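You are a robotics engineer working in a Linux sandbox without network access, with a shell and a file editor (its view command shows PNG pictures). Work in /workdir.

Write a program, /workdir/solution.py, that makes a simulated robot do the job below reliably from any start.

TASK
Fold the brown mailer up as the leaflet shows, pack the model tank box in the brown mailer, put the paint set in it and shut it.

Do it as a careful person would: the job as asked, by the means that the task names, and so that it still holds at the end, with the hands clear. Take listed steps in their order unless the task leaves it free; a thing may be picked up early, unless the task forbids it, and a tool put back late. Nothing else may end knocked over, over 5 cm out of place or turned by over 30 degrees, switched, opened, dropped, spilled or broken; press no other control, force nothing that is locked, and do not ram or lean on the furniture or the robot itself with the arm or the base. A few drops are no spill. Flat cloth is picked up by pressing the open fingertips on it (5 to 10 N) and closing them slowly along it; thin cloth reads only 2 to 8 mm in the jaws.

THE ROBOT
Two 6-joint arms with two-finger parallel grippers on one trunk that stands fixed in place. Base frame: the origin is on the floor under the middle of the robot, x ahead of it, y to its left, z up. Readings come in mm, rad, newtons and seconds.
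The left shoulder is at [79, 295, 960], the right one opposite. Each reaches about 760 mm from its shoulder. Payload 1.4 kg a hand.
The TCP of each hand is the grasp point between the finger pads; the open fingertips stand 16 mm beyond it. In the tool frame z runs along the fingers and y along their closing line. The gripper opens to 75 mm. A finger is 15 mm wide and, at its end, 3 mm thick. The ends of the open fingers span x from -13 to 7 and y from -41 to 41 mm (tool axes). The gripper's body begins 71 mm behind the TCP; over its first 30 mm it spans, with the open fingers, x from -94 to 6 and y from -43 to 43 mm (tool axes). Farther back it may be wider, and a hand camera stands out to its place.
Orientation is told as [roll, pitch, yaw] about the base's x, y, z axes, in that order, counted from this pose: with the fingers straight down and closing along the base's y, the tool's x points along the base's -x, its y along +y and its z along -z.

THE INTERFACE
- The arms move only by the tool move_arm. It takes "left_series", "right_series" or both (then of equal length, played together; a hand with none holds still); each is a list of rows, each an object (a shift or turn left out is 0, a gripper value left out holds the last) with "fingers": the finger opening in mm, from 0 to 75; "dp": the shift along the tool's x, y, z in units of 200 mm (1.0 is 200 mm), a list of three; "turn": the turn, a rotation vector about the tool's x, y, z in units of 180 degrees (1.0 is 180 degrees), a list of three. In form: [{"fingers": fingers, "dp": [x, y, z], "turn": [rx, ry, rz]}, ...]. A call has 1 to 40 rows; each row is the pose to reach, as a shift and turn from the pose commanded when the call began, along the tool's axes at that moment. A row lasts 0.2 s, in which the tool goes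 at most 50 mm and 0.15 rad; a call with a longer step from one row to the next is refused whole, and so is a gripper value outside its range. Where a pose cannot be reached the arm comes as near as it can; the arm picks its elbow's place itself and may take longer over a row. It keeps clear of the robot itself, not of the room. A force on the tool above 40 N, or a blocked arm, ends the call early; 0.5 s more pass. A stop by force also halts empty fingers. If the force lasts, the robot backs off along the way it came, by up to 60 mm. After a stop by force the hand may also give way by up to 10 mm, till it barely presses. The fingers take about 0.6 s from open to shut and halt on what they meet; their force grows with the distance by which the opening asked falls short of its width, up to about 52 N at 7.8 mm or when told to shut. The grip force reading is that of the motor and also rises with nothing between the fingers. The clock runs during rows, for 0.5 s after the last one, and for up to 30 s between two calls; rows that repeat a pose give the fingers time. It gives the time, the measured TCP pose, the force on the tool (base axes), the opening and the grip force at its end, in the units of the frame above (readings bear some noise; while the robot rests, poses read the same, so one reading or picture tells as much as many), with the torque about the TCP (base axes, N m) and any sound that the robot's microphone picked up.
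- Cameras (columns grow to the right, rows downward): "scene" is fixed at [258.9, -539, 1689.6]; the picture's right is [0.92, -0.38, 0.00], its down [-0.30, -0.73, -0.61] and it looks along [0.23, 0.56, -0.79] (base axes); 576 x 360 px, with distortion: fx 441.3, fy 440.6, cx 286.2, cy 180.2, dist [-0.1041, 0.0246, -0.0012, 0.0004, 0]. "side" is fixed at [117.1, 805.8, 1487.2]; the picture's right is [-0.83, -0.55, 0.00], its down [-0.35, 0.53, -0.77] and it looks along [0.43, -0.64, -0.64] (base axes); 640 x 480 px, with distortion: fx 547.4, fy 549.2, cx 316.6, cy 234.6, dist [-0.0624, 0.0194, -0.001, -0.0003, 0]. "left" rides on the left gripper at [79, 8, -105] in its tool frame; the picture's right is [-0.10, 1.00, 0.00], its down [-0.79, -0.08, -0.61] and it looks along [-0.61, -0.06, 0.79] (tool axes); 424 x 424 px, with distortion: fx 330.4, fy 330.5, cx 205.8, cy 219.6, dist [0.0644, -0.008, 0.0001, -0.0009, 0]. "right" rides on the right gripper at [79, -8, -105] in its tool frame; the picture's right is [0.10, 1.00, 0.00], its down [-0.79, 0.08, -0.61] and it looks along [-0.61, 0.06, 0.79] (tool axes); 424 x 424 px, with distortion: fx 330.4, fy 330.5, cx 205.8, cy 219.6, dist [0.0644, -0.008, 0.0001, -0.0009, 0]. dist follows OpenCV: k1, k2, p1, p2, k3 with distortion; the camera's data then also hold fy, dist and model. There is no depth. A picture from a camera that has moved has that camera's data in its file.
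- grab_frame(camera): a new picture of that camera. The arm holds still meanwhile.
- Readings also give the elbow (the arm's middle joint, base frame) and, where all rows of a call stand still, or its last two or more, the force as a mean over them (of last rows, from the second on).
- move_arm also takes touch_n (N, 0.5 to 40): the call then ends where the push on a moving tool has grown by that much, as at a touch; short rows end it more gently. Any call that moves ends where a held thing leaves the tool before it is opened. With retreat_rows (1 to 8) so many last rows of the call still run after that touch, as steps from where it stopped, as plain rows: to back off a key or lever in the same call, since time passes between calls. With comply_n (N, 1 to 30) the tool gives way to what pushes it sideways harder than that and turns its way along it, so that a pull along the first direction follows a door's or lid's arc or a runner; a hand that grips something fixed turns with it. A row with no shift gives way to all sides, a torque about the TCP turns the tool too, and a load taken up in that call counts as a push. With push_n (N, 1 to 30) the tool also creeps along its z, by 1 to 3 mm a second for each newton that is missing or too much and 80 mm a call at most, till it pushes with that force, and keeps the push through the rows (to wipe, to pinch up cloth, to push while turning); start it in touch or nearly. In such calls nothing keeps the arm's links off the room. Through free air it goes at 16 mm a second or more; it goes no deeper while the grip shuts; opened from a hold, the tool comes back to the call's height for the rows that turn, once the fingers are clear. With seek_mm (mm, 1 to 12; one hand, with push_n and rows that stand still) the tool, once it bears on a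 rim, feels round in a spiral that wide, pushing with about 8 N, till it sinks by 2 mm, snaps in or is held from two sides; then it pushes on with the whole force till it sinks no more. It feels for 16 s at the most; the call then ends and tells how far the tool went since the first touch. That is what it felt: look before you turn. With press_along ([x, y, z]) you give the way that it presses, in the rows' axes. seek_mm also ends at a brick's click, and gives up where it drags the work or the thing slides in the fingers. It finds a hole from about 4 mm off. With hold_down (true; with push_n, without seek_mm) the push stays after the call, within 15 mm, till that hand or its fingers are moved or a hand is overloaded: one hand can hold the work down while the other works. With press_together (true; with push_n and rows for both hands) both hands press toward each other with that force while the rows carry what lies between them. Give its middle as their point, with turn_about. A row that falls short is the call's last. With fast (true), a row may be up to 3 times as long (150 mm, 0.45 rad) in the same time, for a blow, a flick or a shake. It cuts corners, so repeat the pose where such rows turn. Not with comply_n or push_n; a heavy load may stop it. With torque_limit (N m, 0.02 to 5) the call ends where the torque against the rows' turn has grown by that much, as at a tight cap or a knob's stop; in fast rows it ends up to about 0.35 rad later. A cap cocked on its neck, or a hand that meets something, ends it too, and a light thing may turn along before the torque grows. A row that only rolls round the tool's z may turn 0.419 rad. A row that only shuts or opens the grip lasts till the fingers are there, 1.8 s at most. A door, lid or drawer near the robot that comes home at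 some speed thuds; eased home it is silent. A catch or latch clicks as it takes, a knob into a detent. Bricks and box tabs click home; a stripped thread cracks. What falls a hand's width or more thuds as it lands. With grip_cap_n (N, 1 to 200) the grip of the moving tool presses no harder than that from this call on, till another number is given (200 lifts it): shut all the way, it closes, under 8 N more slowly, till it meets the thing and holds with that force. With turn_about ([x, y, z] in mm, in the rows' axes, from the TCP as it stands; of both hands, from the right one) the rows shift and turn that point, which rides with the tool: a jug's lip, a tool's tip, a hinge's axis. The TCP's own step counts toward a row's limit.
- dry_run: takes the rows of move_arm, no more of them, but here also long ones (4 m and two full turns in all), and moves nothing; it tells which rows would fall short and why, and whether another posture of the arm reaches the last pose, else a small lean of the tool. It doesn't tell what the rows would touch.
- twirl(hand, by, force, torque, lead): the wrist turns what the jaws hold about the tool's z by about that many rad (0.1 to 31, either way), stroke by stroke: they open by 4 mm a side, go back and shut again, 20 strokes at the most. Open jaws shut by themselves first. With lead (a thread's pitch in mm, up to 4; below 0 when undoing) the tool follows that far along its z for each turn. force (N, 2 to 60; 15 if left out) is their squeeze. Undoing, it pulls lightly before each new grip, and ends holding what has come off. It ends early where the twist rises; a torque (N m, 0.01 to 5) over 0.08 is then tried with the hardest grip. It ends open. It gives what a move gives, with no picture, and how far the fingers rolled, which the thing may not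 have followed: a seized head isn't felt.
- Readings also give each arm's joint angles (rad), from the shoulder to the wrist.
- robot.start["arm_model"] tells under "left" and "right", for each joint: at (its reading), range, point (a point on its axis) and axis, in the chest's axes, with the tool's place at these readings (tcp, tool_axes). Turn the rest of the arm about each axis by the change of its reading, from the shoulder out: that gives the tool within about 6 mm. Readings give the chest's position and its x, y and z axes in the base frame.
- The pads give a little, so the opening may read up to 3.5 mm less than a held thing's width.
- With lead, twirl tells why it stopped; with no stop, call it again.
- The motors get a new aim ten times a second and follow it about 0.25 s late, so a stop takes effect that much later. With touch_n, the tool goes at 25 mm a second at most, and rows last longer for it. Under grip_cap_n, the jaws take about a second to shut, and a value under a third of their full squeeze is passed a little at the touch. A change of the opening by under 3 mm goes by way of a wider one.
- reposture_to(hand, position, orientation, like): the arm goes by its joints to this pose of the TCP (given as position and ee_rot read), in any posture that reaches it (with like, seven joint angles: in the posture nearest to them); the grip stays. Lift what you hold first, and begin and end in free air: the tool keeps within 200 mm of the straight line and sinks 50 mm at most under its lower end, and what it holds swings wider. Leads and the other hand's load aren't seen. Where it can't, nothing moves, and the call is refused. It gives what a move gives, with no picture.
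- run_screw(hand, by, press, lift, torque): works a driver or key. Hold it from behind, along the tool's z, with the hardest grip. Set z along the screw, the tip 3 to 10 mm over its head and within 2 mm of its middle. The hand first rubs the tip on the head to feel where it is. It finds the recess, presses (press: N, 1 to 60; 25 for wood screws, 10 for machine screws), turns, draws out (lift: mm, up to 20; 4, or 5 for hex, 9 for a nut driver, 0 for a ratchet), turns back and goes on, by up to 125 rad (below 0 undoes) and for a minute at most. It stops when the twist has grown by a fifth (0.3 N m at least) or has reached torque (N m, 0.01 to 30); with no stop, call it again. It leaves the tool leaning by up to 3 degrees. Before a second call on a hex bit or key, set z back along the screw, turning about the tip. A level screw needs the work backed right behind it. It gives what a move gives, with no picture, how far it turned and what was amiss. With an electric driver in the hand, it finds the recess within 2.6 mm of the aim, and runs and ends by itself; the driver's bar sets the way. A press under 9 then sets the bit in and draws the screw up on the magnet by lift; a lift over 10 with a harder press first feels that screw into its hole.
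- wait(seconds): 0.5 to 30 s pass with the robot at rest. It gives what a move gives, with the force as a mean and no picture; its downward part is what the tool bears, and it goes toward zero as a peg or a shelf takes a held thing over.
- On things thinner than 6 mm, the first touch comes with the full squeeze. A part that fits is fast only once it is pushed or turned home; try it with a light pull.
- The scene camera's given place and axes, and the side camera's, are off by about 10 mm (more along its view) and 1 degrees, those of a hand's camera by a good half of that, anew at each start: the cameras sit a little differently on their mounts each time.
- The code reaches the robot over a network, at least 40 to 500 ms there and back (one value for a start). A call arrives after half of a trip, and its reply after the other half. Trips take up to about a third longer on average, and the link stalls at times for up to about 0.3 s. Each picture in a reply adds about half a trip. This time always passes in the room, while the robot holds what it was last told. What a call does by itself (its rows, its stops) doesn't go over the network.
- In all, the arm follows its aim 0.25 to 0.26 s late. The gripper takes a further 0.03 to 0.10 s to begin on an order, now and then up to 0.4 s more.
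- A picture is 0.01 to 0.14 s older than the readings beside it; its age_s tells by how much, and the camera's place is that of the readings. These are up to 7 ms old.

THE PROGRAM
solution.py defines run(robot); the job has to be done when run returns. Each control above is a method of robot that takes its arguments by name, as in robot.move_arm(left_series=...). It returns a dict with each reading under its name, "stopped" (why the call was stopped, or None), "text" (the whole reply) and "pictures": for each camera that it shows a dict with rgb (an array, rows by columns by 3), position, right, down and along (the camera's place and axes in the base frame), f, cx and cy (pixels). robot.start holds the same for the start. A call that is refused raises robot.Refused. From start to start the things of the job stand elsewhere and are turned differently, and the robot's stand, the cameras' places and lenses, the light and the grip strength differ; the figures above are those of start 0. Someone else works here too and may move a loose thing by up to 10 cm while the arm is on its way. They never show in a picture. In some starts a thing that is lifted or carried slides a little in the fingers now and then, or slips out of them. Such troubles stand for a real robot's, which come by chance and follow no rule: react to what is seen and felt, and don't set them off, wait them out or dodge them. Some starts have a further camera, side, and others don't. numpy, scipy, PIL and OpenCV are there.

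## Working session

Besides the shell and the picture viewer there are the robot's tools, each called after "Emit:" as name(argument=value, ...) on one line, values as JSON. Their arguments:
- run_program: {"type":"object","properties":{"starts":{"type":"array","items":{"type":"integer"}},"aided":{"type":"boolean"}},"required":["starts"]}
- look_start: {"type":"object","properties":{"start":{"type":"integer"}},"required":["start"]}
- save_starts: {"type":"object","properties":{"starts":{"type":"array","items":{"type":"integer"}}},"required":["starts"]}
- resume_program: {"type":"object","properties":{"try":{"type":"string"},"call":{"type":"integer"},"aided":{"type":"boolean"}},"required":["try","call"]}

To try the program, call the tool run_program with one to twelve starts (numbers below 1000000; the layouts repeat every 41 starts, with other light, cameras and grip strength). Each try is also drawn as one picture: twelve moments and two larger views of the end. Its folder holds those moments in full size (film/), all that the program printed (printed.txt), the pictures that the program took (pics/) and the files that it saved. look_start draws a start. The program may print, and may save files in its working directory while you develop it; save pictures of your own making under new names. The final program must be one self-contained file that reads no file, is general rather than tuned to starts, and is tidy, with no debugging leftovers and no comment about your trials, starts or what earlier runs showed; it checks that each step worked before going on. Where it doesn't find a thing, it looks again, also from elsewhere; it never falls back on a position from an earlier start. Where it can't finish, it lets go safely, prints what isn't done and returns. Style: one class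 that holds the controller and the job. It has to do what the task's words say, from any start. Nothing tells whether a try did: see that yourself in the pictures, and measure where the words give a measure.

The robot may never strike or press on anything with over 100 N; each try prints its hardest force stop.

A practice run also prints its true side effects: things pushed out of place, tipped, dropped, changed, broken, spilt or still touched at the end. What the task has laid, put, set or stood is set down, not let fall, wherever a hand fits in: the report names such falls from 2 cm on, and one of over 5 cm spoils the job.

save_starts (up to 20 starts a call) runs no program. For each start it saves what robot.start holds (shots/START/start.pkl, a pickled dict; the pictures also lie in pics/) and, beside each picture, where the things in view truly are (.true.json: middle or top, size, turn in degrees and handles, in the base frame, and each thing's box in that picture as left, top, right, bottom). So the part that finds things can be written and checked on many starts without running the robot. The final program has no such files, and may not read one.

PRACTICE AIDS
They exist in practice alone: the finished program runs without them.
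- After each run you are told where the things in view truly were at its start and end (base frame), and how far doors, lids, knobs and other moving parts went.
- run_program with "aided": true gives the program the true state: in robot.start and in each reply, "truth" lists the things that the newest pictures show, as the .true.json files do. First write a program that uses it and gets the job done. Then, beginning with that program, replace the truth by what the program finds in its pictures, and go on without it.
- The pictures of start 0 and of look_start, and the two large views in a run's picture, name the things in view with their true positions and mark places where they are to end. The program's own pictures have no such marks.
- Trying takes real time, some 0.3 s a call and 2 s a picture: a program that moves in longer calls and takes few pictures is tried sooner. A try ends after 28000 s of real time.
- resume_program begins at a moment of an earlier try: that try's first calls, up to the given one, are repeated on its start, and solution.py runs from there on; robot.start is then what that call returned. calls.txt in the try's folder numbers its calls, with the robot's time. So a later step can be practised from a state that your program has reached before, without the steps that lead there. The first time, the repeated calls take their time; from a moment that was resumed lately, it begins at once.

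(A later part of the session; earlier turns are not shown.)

```bash
cd /workdir; ls; ls src dev; wc -l src/*.py; ls runs | tail -20
```

```text
dev
pics
runs
shots
solution.py
src
start0
dev:
all.py
base.py
cal.py
cal2.py
calfit.pkl
caps.npy
common.py
common_cheat.py
common_old.py
common_old2.py
e1.py
e10.py
e2.py
e3.py
e4.py
e5.py
e6.py
e7.py
e8.py
e9.py
ed.py
edges.pkl
fing.py
fitc.py
flat.py
geom.py
go.sh
harness.py
harness_cheat.py
kin.py
lay.pkl
lib0.py
mk.py
mock.py
mont.py
p.sh
pic.py
rd.py
rect.py
rect2.py
s1.py
s10.py
s11.py
s12.py
s13.py
s14.py
s15.py
s16.py
s17.py
s18.py
s19.py
s2.py
s20.py
s21.py
s22.py
s23.py
s24.py
s25.py
s26.py
s27.py
s28.py
s29.py
s3.py
s30.py
s31.py
s32.py
s33.py
s34.py
s35.py
s4.py
s40.py
s41.py
s42.py
s5.py
s6.py
s7.py
s8.py
s9.py
scan.py
src_068
survey.py
t1.py
t2.py
tip.py
top.py
tr.py
vis.py
zoom.py

src:
a_head.py
b_arm.py
c_model.py
d_find.py
d_see.py
e_job.py
e_look.py
f_pack.py
f_shut.py
g_steps.py
z_tail.py
   157 src/a_head.py
   317 src/b_arm.py
    84 src/c_model.py
    89 src/d_find.py
   221 src/d_see.py
   339 src/e_job.py
   101 src/e_look.py
   132 src/f_pack.py
   126 src/f_shut.py
   306 src/g_steps.py
     4 src/z_tail.py
  1876 total
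072_start139
072_start142
073_start124
074_start124
075_start124
076_start124
077_start138
078_start164
078_start169
078_start177
078_start178
078_start182
078_start185
078_start187
078_start190
078_start193
078_start200
078_start202
078_start203
079_start169
```

```bash
cd /workdir; cat src/a_head.py src/b_arm.py
```

```text
"""Folds the mailer blank, packs the tank box and the paint set in it and shuts it.

Mailer frame: u to the right, v towards the lid, z up from the underside of the base (mm).
Hand poses are written for the right hand in that frame and mirrored for the left one.
"""
import re
from collections import namedtuple
from functools import partial

import cv2
import numpy as np
from scipy.ndimage import gaussian_filter, gaussian_filter1d, map_coordinates
from scipy.optimize import least_squares
from scipy.spatial.transform import Rotation

HANDS = ("left", "right")
SIDE = {"left": -1, "right": 1}
OTHER = {"left": "right", "right": "left"}
U, V, Z = np.eye(3)
TABLE = 750.0
CARD = 3.0
DOWN = np.diag([-1.0, 1.0, -1.0])               # the tool's axes at zero roll, pitch and yaw
JOINTS = [0, 1, 3, 4, 5, 6]
STIFFNESS = np.array([72.0, 68.0, 67.0, 11.5, 12.0, 10.0])      # N m / rad
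SLACK = np.radians([0.18, 0.68, 0.40, 0.27, 0.34, 0.30])        # by which a joint trails its aim
FLEX = np.radians([0.0, 0.08, 0.15, 0.45, 0.0, 0.0])            # per N m, unseen by the readings
BENT = np.radians(27)                           # a straighter elbow gives false force stops
TIP = np.array([0.0, 0.0, 15.5])
POINT = np.array([5.0, 0.0, 15.3])              # the fingertips' leading corner
WALL = 60.3
WING = 29.0                                     # the most that the wing is bent while it serves as a handle

# Right half of the blank: name, parent, point on the crease, direction across it, outline.
# The outline runs anticlockwise from one end of the crease to the other.
PANELS = [
    ("front", "base", (0, -51.5), (0, -1), [(-86.5, -51.5), (-86.5, -111.8), (86.5, -111.8), (86.5, -51.5)]),
    ("back", "base", (0, 51.5), (0, 1), [(86.5, 51.5), (86.5, 112.4), (-86.5, 112.4), (-86.5, 51.5)]),
    ("lid", "back", (0, 112.4), (0, 1), [(77.2, 112.4), (77.2, 212.1), (-77.2, 212.1), (-77.2, 112.4)]),
    ("tuck", "lid", (0, 212.1), (0, 1), [(73, 212.1), (73, 250), (70.5, 259), (64, 265.4), (55, 268), (-55, 268),
                                         (-64, 265.4), (-70.5, 259), (-73, 250), (-73, 212.1)]),
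    ("front ear", "front", (85, -80), (1, 0), [(85, -110), (109, -108.5), (133, -94), (133, -58), (130, -55), (85, -54.5)]),
    ("back ear", "back", (85, 80), (1, 0), [(85, 54.5), (130, 55), (133, 58), (133, 94), (109, 108.5), (85, 110)]),
    ("outer", "base", (88.3, 0), (1, 0), [(88.3, -53), (149.4, -53), (149.4, 53), (88.3, 53)]),
    ("top", "outer", (149.4, 0), (1, 0), [(149.4, -49.2), (156.1, -49.2), (156.1, 49.2), (149.4, 49.2)]),
    ("inner", "top", (156.1, 0), (1, 0), [(156.1, -49), (216, -46), (216, 46), (156.1, 49)]),
    ("wing", "lid", (77.2, 160), (1, 0), [(77.2, 115), (90, 117.8), (100, 122.7), (110.3, 130.6), (120.3, 141.7),
                                          (130.2, 157), (130, 187.5), (77.2, 206.5)]),
]
# The angles that the folds may pass through; a side's three creases spring back together.
COURSES = {"front": {"front": (0, 100)}, "back": {"back": (0, 100)}, "lid": {"lid": (-25, 50)}, "tuck": {"tuck": (-15, 75)},
           "closure": {"lid": (-15, 55, 62, 93), "tuck": (48, 44, 115, 88)}}
for _hand in HANDS:
    COURSES.update({f"{_hand} {name}": {f"{_hand} {name}": (-40, 115)} for name in ("front ear", "back ear", "wing")})
    COURSES[f"{_hand} side"] = {f"{_hand} outer": (0, 47, 90), f"{_hand} top": (0, 37, 82), f"{_hand} inner": (0, 66, 98)}

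TANK, PAINTS = "model tank box", "paint set"
SIZE = {TANK: np.array([125.0, 54.0, 21.0]), PAINTS: np.array([100.0, 44.0, 17.0])}
PACKER = {TANK: "left", PAINTS: "right"}
BASE = [(-88.3, -51.5), (88.3, -51.5), (88.3, 51.5), (-88.3, 51.5)]

# Layout of the estimated state: joint zeros, camera mounts, the mailer's pose, its folds, one picture's own error.
ZERO = {"left": slice(0, 6), "right": slice(6, 12)}
MOUNT = {"left": slice(12, 18), "right": slice(18, 24), "scene": slice(24, 30), "side": slice(30, 36)}
POSE, FOLDS, WOBBLE = slice(36, 42), slice(42, 58), slice(58, 64)
UNCALIBRATED = np.r_[[0.04] * 12, ([0.012] * 3 + [5, 5, 8]) * 2, ([0.02] * 3 + [10, 10, 15]) * 2, [1e-4] * 28]

# Middles and half sizes of the robot's platform and of its shoulders.
BODY = [((0, 0, 840), (172, 450, 25)), ((65, 300, 930), (55, 55, 90)), ((65, -300, 930), (55, 55, 90))]

CELL = 5.0
CELLS = np.stack(np.meshgrid(np.arange(0, 950, CELL), np.arange(-600, 700, CELL), [TABLE], indexing="ij"), -1)[:, :, 0]

OUTLINE, STEP, GROOVE = range(3)                # card before something else, card before card, a flat crease

Carried = namedtuple("Carried", "name held origin pitch")
Edges = namedtuple("Edges", "numbers kinds points pixels normals")
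Spot = namedtuple("Spot", "pose opening wrench")
Panel = namedtuple("Panel", "name parent pivot axis outline normals limits")


class Trouble(Exception):
    """A step did not go as planned."""


def turn(axis, degrees):
    return cv2.Rodrigues(np.radians(degrees) * np.asarray(axis, float))[0]


def frame(rotation=np.eye(3), position=(0, 0, 0)):
    pose = np.eye(4)
    pose[:3, :3], pose[:3, 3] = rotation, position
    return pose


def screw(x):
    return frame(cv2.Rodrigues(np.array(x[:3], float))[0], x[3:6])


def rotvec(rotation):
    return Rotation.from_matrix(rotation).as_rotvec()


def carry(pose, points):
    return np.asarray(points, float) @ pose[:3, :3].T + pose[:3, 3]


def inverse(pose):
    return frame(pose[:3, :3].T, -pose[:3, :3].T @ pose[:3, 3])


def unit(vectors):
    vectors = np.asarray(vectors, float)
    return vectors / (np.linalg.norm(vectors, axis=-1, keepdims=True) + 1e-12)


def dot(first, second):
    return (first * second).sum(-1)


def polar(degrees):
    return np.cos(np.radians(degrees)), np.sin(np.radians(degrees))


def near_pad(gap):
    """The tip of the pad on the -v side of a hand whose camera is towards +u."""
    return POINT + (0, gap / 2, 0)


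def far_pad(gap):
    return POINT - (0, gap / 2, 0)


class MailerJob:
    def __init__(self, robot):
        self.robot = robot
        self.reading = robot.start
        self.arms = {hand: self.arm_model(hand) for hand in HANDS}
        self.aim = {hand: self.read_pose(hand) for hand in HANDS}
        self.joints = {hand: self.read_joints(hand) for hand in HANDS}
        self.drift = {hand: np.zeros(6) for hand in HANDS}
        self.wrench = {hand: np.zeros(6) for hand in HANDS}
        self.opening = {hand: 75.0 for hand in HANDS}
        self.panels = self.cut_panels()
        self.index = {panel.name: k for k, panel in enumerate(self.panels)}
        self.marks = self.edge_marks()
        self.state = np.zeros(64)
        self.spread = np.diag(UNCALIBRATED ** 2)
        self.cameras = [camera for camera in ("scene", "side") if camera in robot.start["pictures"]]
        self.edge, self.lane = 0.0, 0.0
        self.obstacles = []
        self.things = {}
        self.load = {hand: np.zeros((0, 4)) for hand in HANDS}
        self.carried = {}
        self.known = np.zeros(16)
        self.white = {}
        self.clicked, self.latched, self.taken = set(), set(), set()
        self.unsure = set()

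    # ------------------------------------------------------------------ the arms

    def arm_model(self, hand):
        model, start = self.robot.start["arm_model"][hand], self.robot.start
        chest = frame(np.array(start["chest axes"], float).T, start["chest position"])
        tool = frame(Rotation.from_matrix(np.array(model["tool_axes"]).T).as_matrix(), model["tcp"])
        ends = np.array(model["range"])[JOINTS]
        ends[2, 0] = BENT
        return {"axes": unit(np.array(model["axis"])[JOINTS] @ chest[:3, :3].T),
                "points": carry(chest, np.array(model["point"])[JOINTS]), "tool": chest @ tool,
                "at": np.array(model["at"])[JOINTS], "range": ends}

    def read_pose(self, hand):
        rotation = Rotation.from_euler("xyz", self.reading[hand + "_ee_rot"]).as_matrix() @ DOWN
        return frame(rotation, self.reading[hand + "_position"])

    def read_joints(self, hand):
        return np.array(self.reading[hand + "_joint angles"], float)[JOINTS]

    def chain(self, hand, joints):
        """The tool's pose and each joint's axis and place, by the robot's own model."""
        arm, link, axes, points = self.arms[hand], np.eye(4), [], []
        for axis, point, angle in zip(arm["axes"], arm["points"], joints - arm["at"]):
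            axes.append(link[:3, :3] @ axis)
            points.append(carry(link, point))
            rotation = cv2.Rodrigues(axis * angle)[0]
            link = link @ frame(rotation, point - rotation @ point)
        return link @ arm["tool"], np.array(axes), np.array(points)

    def true_chain(self, hand, joints):
        """As chain, with the calibrated joint zeros and the sag under the arm's weight."""
        tool, axes, points = self.chain(hand, joints)
        weights = np.array([[1, 1, 0, 0, 0, 0], [1, 1, 1, 0, 0, 0], [1] * 6]) * np.array([[0.012], [0.008], [0.008]])
        levers = np.array([points[2], points[3], carry(tool, (-40, 0, -140))])[:, None] - points
        load = ((levers[..., 0] * axes[:, 1] - levers[..., 1] * axes[:, 0]) * weights).sum(0)
        return self.chain(hand, joints + self.state[ZERO[hand]] + FLEX * load)

    def tool(self, hand):
        return self.true_chain(hand, self.read_joints(hand))[0]

    def solve(self, hand, pose, joints=None):
        """Joint readings that truly bring the tool to the pose, and their least margin to a joint's end."""
        if joints is None:
            bearing = SIDE[hand] * np.arctan2(*(pose[:2, 3] - self.arms[hand]["points"][0, :2])[::-1])
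            roll = SIDE[hand] * np.arctan2(pose[1, 0] + pose[0, 1], pose[1, 1] - pose[0, 0])
            joints = np.array([bearing, 0.4, 1.6, 1.0, 1.57, (bearing + roll + np.pi) % (2 * np.pi) - np.pi])
        for _ in range(40):
            tool, axes, points = self.true_chain(hand, joints)
            error = np.r_[pose[:3, 3] - tool[:3, 3], 200 * rotvec(pose[:3, :3] @ tool[:3, :3].T)]
            if np.linalg.norm(error) < 0.05:
                ends = self.arms[hand]["range"]
                return joints, min((joints - ends[:, 0]).min(), (ends[:, 1] - joints).min())
            jacobian = np.vstack([np.cross(axes, tool[:3, 3] - points).T, 200 * axes.T])
            step = np.linalg.solve(jacobian.T @ jacobian + 10 * np.eye(6), jacobian.T @ error)
            joints = joints + step / max(1.0, np.abs(step).max() / 0.4)
        return joints, -1.0

    def reach(self, hand, pose, joints=None):
        """As solve; if the pose lies a little beyond the arm's range, the fingertips keep their place and the hand leans."""
        found, margin = self.solve(hand, pose, joints)
        if margin > 0.03:
            return found

        def miss(joints):
            tool = self.true_chain(hand, joints)[0]
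            return np.r_[carry(tool, TIP) - carry(pose, TIP), 20 * rotvec(tool[:3, :3] @ pose[:3, :3].T)]

        ends = self.arms[hand]["range"].T + [[0.03], [-0.03]]
        nearest = least_squares(miss, np.clip(found if joints is None else joints, *ends), bounds=ends)
        if np.linalg.norm(nearest.fun) > 5:
            raise Trouble(f"the {hand} hand cannot reach {np.round(pose[:3, 3])}")
        return nearest.x

    @staticmethod
    def spot(base, point, rotation, opening, at=TIP, push=(0, 0, 0)):
        """The hand with its point `at` on `point`, pushing there; given in the frame `base`, which may be a mirrored one."""
        axes, lever = base[:3, :3], rotation @ np.asarray(at, float)
        pose = frame(axes @ rotation @ np.diag([1.0, np.sign(np.linalg.det(axes)), 1.0]), carry(base, point - lever))
        force = axes @ np.asarray(push, float)
        return Spot(pose, opening, np.r_[force, np.cross(axes @ lever, force) / 1000])

    def here(self, hand, shift=(0, 0, 0), opening=None):
        """Where the hand is meant to be now, shifted along the base's axes."""
        pose = frame(position=shift) @ self.true_chain(hand, self.joints[hand])[0]
        return Spot(pose, self.opening[hand] if opening is None else opening, np.zeros(6))

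    def move(self, pace=30.0, rest=0, cap=None, **paths):
        """Takes the hands through their spots in straight lines, by up to `pace` mm a row."""
        paths = {hand: [path] if isinstance(path, Spot) else path for hand, path in paths.items()}
        last = {hand: self.here(hand)._replace(wrench=self.wrench[hand]) for hand in paths}
        joints = {hand: self.joints[hand] for hand in paths}
        tracks = {hand: [] for hand in paths}
        for k in range(max(map(len, paths.values()))):
            goal = {hand: path[min(k, len(path) - 1)] for hand, path in paths.items()}
            steps = {hand: inverse(last[hand].pose) @ goal[hand].pose for hand in paths}
            count = int(max(max(np.linalg.norm(step[:3, 3]) / pace, np.linalg.norm(rotvec(step[:3, :3])) / 0.12,
                                np.linalg.norm((goal[hand].wrench - last[hand].wrench)[:3]) / 8)
                            for hand, step in steps.items())) + 1
            for hand, step in steps.items():
                for part in np.arange(1, count + 1) / count:
                    pose = last[hand].pose @ screw(part * np.r_[rotvec(step[:3, :3]), step[:3, 3]])
                    joints[hand] = self.reach(hand, pose, joints[hand])
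                    wrench = (1 - part) * last[hand].wrench + part * goal[hand].wrench
                    tracks[hand].append((joints[hand], goal[hand].opening, wrench))
            last = goal
        self.play({hand: track + track[-1:] * rest for hand, track in tracks.items()}, cap)

    def land(self, hand, goal):
        """Sets the hand down on the spot first and only then loads it; gives by how much higher it came to rest."""
        self.move(pace=8, rest=1, **{hand: Spot(frame(position=-4 * Z) @ goal.pose, goal.opening, np.zeros(6))})
        rise = float(np.clip(self.tool(hand)[2, 3] - goal.pose[2, 3], -4, 4))
        parts = np.linspace(0, 1, int(np.linalg.norm(goal.wrench[:3]) / 2.5) + 2)[1:]
        self.move(rest=1, **{hand: [Spot(frame(position=rise * Z) @ goal.pose, goal.opening, part * goal.wrench) for part in parts]})
        if self.tool(hand)[2, 3] < goal.pose[2, 3] - 9:
            raise Trouble(f"the {hand} hand found nothing to press on")
        return rise

    def leave(self, hand, *path, pace=15):
        """Unloads the hand where it is, and only then moves it away."""
        self.move(pace=pace, **{hand: [self.here(hand)] * 2 + list(path)})

    def play(self, tracks, cap=None):
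        """Runs joint tracks, aiming beyond them by what the joints' friction and the wanted push take up."""
        aims = {}
        for hand, track in tracks.items():
            before, drift, aims[hand] = self.joints[hand], self.drift[hand], []
            for joints, opening, wrench in track:
                drift = np.clip(drift + 3 * (joints - before), -SLACK, SLACK)
                tool, axes, points = self.chain(hand, joints)
                torques = np.cross(axes, tool[:3, 3] - points) @ wrench[:3] / 1000 + axes @ wrench[3:]
                ends = self.arms[hand]["range"]
                aim = np.clip(joints + drift + torques / STIFFNESS, ends[:, 0] + 0.012, ends[:, 1] - 0.012)
                aims[hand].append(self.chain(hand, aim)[0])
                before = joints
            self.joints[hand], self.opening[hand], self.wrench[hand] = track[-1]
            self.drift[hand] = drift
        self.play_rows([{hand: (aims[hand][k], tracks[hand][k][1]) for hand in tracks} for k in range(len(track))], cap)

    def play_rows(self, aims, cap, tries=4):
        """Cuts the way through the aims (pose and opening for each hand) into rows and calls of the allowed length."""
        rows, last = [], self.aim
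        for aim in aims:
            steps = {hand: inverse(last[hand]) @ pose for hand, (pose, _) in aim.items()}
            steps = {hand: np.r_[rotvec(step[:3, :3]), step[:3, 3]] for hand, step in steps.items()}
            count = int(max(max(np.linalg.norm(s[:3]) / 0.148, np.linalg.norm(s[3:]) / 49.5) for s in steps.values())) + 1
            rows += [{hand: (last[hand] @ screw(steps[hand] * n / count), aim[hand][1]) for hand in aim}
                     for n in range(1, count + 1)]
            last = {hand: pose for hand, (pose, _) in aim.items()}
        for first in range(0, len(rows), 40):
            self.send(rows[first:first + 40], cap, tries)

    def send(self, rows, cap, tries=4):
        orders = {} if cap is None else {"grip_cap_n": cap}
        for hand in rows[0]:
            steps = [(inverse(self.aim[hand]) @ row[hand][0], row[hand][1]) for row in rows]
            orders[hand + "_series"] = [{"fingers": float(opening), "dp": (step[:3, 3] / 200).tolist(),
                                         "turn": (rotvec(step[:3, :3]) / np.pi).tolist()} for step, opening in steps]
        self.reading = self.robot.move_arm(**orders)
        cause, text = self.reading["stopped"], self.reading["text"]
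        if "click" in (self.reading.get("heard") or ""):
            self.clicked.update(rows[0])
        done = int(re.search(r"row (\d+)", cause + " row 1")[1]) if cause else len(rows)
        self.aim.update({hand: pose for hand, (pose, _) in rows[done - 1].items()})
        self.unsure.update(hand for hand in rows[0] if cause or f"{hand} hand out of reach" in text)
        short = [float(mm) + 100 * float(rad) for mm, rad in re.findall(r"short by ([\d.]+) mm and ([\d.]+) rad", text)]
        if not cause and max(short, default=0) < 15:
            return
        for hand in {hand for hand in HANDS if f"{hand} hand" in (cause or "")} | set(rows[0]):
            self.aim[hand] = self.read_pose(hand)
        if cause and tries >= (1 if "left the tool" in cause else 4):
            return self.play_rows(rows[done - 1:], cap, tries - 1)
        for hand in rows[0]:
            self.joints[hand], self.drift[hand], self.wrench[hand] = self.read_joints(hand), np.zeros(6), np.zeros(6)
        raise Trouble(f"a move was cut short: {cause or 'a pose was out of reach'}")

    def anchor(self, hand):
        """After a stop the robot's aim is not known exactly; gives it anew, absolutely, once the hand is in free air."""
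        aim, off = self.aim[hand], self.chain(hand, self.joints[hand])[0][:3, 3] - self.read_pose(hand)[:3, 3]
        if hand in self.unsure or np.linalg.norm(off) > 7:
            angles = Rotation.from_matrix(aim[:3, :3] @ DOWN).as_euler("xyz")
            try:
                self.reading = self.robot.reposture_to(hand=hand, position=aim[:3, 3].tolist(), orientation=angles.tolist(),
                                                       like=self.reading[hand + "_joint angles"])
                self.unsure.discard(hand)
            except self.robot.Refused:
                pass

    def settle(self, *hands):
        """Nudges hands in free air until they are within a millimetre or so of where they are meant to be."""
        for _ in range(2):
            tracks = {}
            for hand in hands:
                wanted, joints = self.joints[hand], self.read_joints(hand)
                miss = self.chain(hand, wanted)[0][:3, 3] - self.chain(hand, joints)[0][:3, 3]
                if np.linalg.norm(miss) > 1.3:
                    error, lead = wanted - joints, self.drift[hand] + wanted - joints
                    lead = np.where(lead * error > 0, np.maximum(abs(lead), 0.7 * SLACK), SLACK) * np.sign(error)
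                    tracks[hand] = np.where(abs(error) > 0.001, np.clip(lead, -0.03, 0.03), self.drift[hand])
            if not tracks:
                return
            self.drift.update(tracks)
            self.play_rows([{hand: (self.chain(hand, self.joints[hand] + lead)[0], self.opening[hand])
                             for hand, lead in tracks.items()}], None)

    def grip(self, hand, opening, cap=None, rest=0):
        self.play({hand: [(self.joints[hand], opening, self.wrench[hand])] * (1 + rest)}, cap)
        return self.reading[hand + "_opening"]

    # ------------------------------------------------------------------ keeping clear

    @staticmethod
    def hull(hand, opening):
        """Balls (x, y, z, radius) in tool axes that make up the hand."""
        rows = [(14, -3, 1.5), (5, -11, 2.5), (-4, -18, 3), (-16, -25, 4), (-30, -33, 5.5), (-45, -45, 7.5), (-62, -70, 10)]
        balls = [(x, side * (opening / 2 + r), z, r) for z, far, r in rows for side in (-1, 1)
                 for x in np.linspace(far, 7 - r, 2 + int(-far / 12))]
        balls += [(x, y, -86, 15) for x in np.linspace(-79, -9, 5) for y in (-28, -9, 9, 28)]
        balls += [(-44, 0, z, 35) for z in (-130, -160, -190)]
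        balls += [(x, -8 * SIDE[hand], -105, r) for x, r in ((15, 12), (35, 12), (55, 12), (82, 24))]
        return np.array(balls, float)

    def balls(self, hand, joints, opening):
        """The hand, wrist and forearm as balls in the base frame."""
        tool, axes, points = self.true_chain(hand, joints)
        hull = np.vstack([self.load[hand], self.hull(hand, opening)])
        wrist = points[4] - axes[4] * ((points[4] - points[3]) @ axes[4])
        arm = [np.r_[wrist + axes[4] * d, 35] for d in (-67, -33, 0, 33, 67)] + [np.r_[points[3], 54]]
        arm += [np.r_[points[3] + (points[2] - points[3]) * part, 32] for part in np.linspace(0.2, 1, 6)]
        return np.vstack([np.c_[carry(tool, hull[:, :3]), hull[:, 3]], arm])

    def card_gaps(self, balls):
        """For each panel, how far the nearest ball is from it."""
        gaps = []
        for panel, pose in zip(self.panels, self.panel_poses()):
            local = carry(inverse(pose), balls[:, :3])
            beside = np.maximum((local[:, :2] @ panel.normals.T - panel.limits).max(1), 0)
            gaps.append((np.hypot(beside, local[:, 2] - CARD / 2) - balls[:, 3]).min() - CARD / 2)
        return np.array(gaps)

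    def room_gap(self, balls):
        """How far the balls are from the robot's own body and from the things that stand about."""
        gaps = []
        things = [(pose @ frame(position=SIZE[name] * Z / 2), SIZE[name] / 2) for name, pose in self.things.items()]
        for pose, half in self.obstacles + things + [(frame(position=middle), half) for middle, half in BODY]:
            beyond = np.maximum(np.abs(carry(inverse(pose), balls[:, :3])) - half, 0)
            gaps.append((np.linalg.norm(beyond, axis=1) - balls[:, 3]).min())
        return min(gaps)

    @staticmethod
    def arm_gap(one, two):
        return (np.linalg.norm(one[:, None, :3] - two[:, :3], axis=2) - one[:, 3:] - two[:, 3]).min()

    def gaps(self, hand, joints, opening):
        balls, other = self.balls(hand, joints, opening), OTHER[hand]
        return np.array([(balls[:, 2] - balls[:, 3]).min() - TABLE, self.card_gaps(balls).min(), self.room_gap(balls),
                         self.arm_gap(balls, self.balls(other, self.joints[other], self.opening[other]))])

    def route(self, hand, goal):
        """A joint track to the goal that keeps clear of everything: straight if it can be, else by way of higher poses."""
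        start, end = self.joints[hand], self.reach(hand, goal.pose)
        openings = (self.opening[hand], goal.opening)
        ends = [self.gaps(hand, joints, opening) for joints, opening in zip((start, end), openings)]

        def lifted(joints, rise, back):
            pose = self.true_chain(hand, joints)[0]
            inward = unit((self.arms[hand]["points"][0] - pose[:3, 3]) * (1, 1, 0))
            found, margin = self.solve(hand, frame(position=rise * Z + back * inward) @ pose, joints)
            return np.clip(found, *(self.arms[hand]["range"].T + [[0.08], [-0.08]])) if margin > -0.8 else None

        def beside(joints):
            base = self.side(hand)
            behind = carry(inverse(base), self.true_chain(hand, joints)[0][:3, 3])[1] > 80
            found, margin = self.solve(hand, self.spot(base, (245, 150, 180) if behind else (215, -5, 180), self.tilted(0, 10), 0).pose)
            return found if margin > 0.08 else None

        def leg(first, second):
            reach = np.linalg.norm(self.chain(hand, second)[0][:3, 3] - self.chain(hand, first)[0][:3, 3])
            return list(np.linspace(first, second, int(max(reach / 40, np.abs(second - first).max() / 0.12)) + 2)[1:])

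        best = (-np.inf, None)
        detours = [(0, 0), (40, 0), (80, 20), (60, 80), (130, 40), (110, 120), (200, 100), (180, 180), (250, 60)]
        for n, (rise, back) in enumerate(detours + detours[:4]):
            vias = [lifted(joints, rise, back) for joints in (start, end)] if rise else []
            if n >= len(detours):
                vias[1:1] = [beside(joints) for joints in (start, end)]
            stops = [start] + [via for via in vias if via is not None] + [end]
            track = sum((leg(a, b) for a, b in zip(stops, stops[1:])), [])
            places = np.array([self.chain(hand, joints)[0][:3, 3] for joints in [start] + track])
            slack = np.inf
            for joints, place in zip(track, places[1:]):
                away = np.linalg.norm(place - places[[0, -1]], axis=1)
                wanted = np.minimum(22, np.min([gap - 3 + 0.15 * d for gap, d in zip(ends, away)], axis=0))
                slack = min(slack, (self.gaps(hand, joints, goal.opening) - wanted).min())
                if slack < best[0]:
                    break
            if slack > best[0]:
                best = (slack, track)
            if slack >= 0:
                break
        if best[0] < -12:
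            raise Trouble(f"the {hand} hand finds no clear way")
        return [(joints, goal.opening, np.zeros(6)) for joints in best[1]]

    def travel(self, **goals):
        """Takes the hands through free air to their goals, together where they stay apart."""
        tracks = {hand: self.route(hand, goal) for hand, goal in goals.items()}
        count = max(map(len, tracks.values()))
        tracks = {hand: track + track[-1:] * (count - len(track)) for hand, track in tracks.items()}
        if len(tracks) == 2 and min(self.arm_gap(self.balls("left", *a[:2]), self.balls("right", *b[:2]))
                                    for a, b in zip(tracks["left"], tracks["right"])) < 20:
            for hand, goal in goals.items():
                self.travel(**{hand: goal})
        else:
            self.play({hand: track + track[-1:] for hand, track in tracks.items()})
            for hand in goals:
                self.anchor(hand)
```

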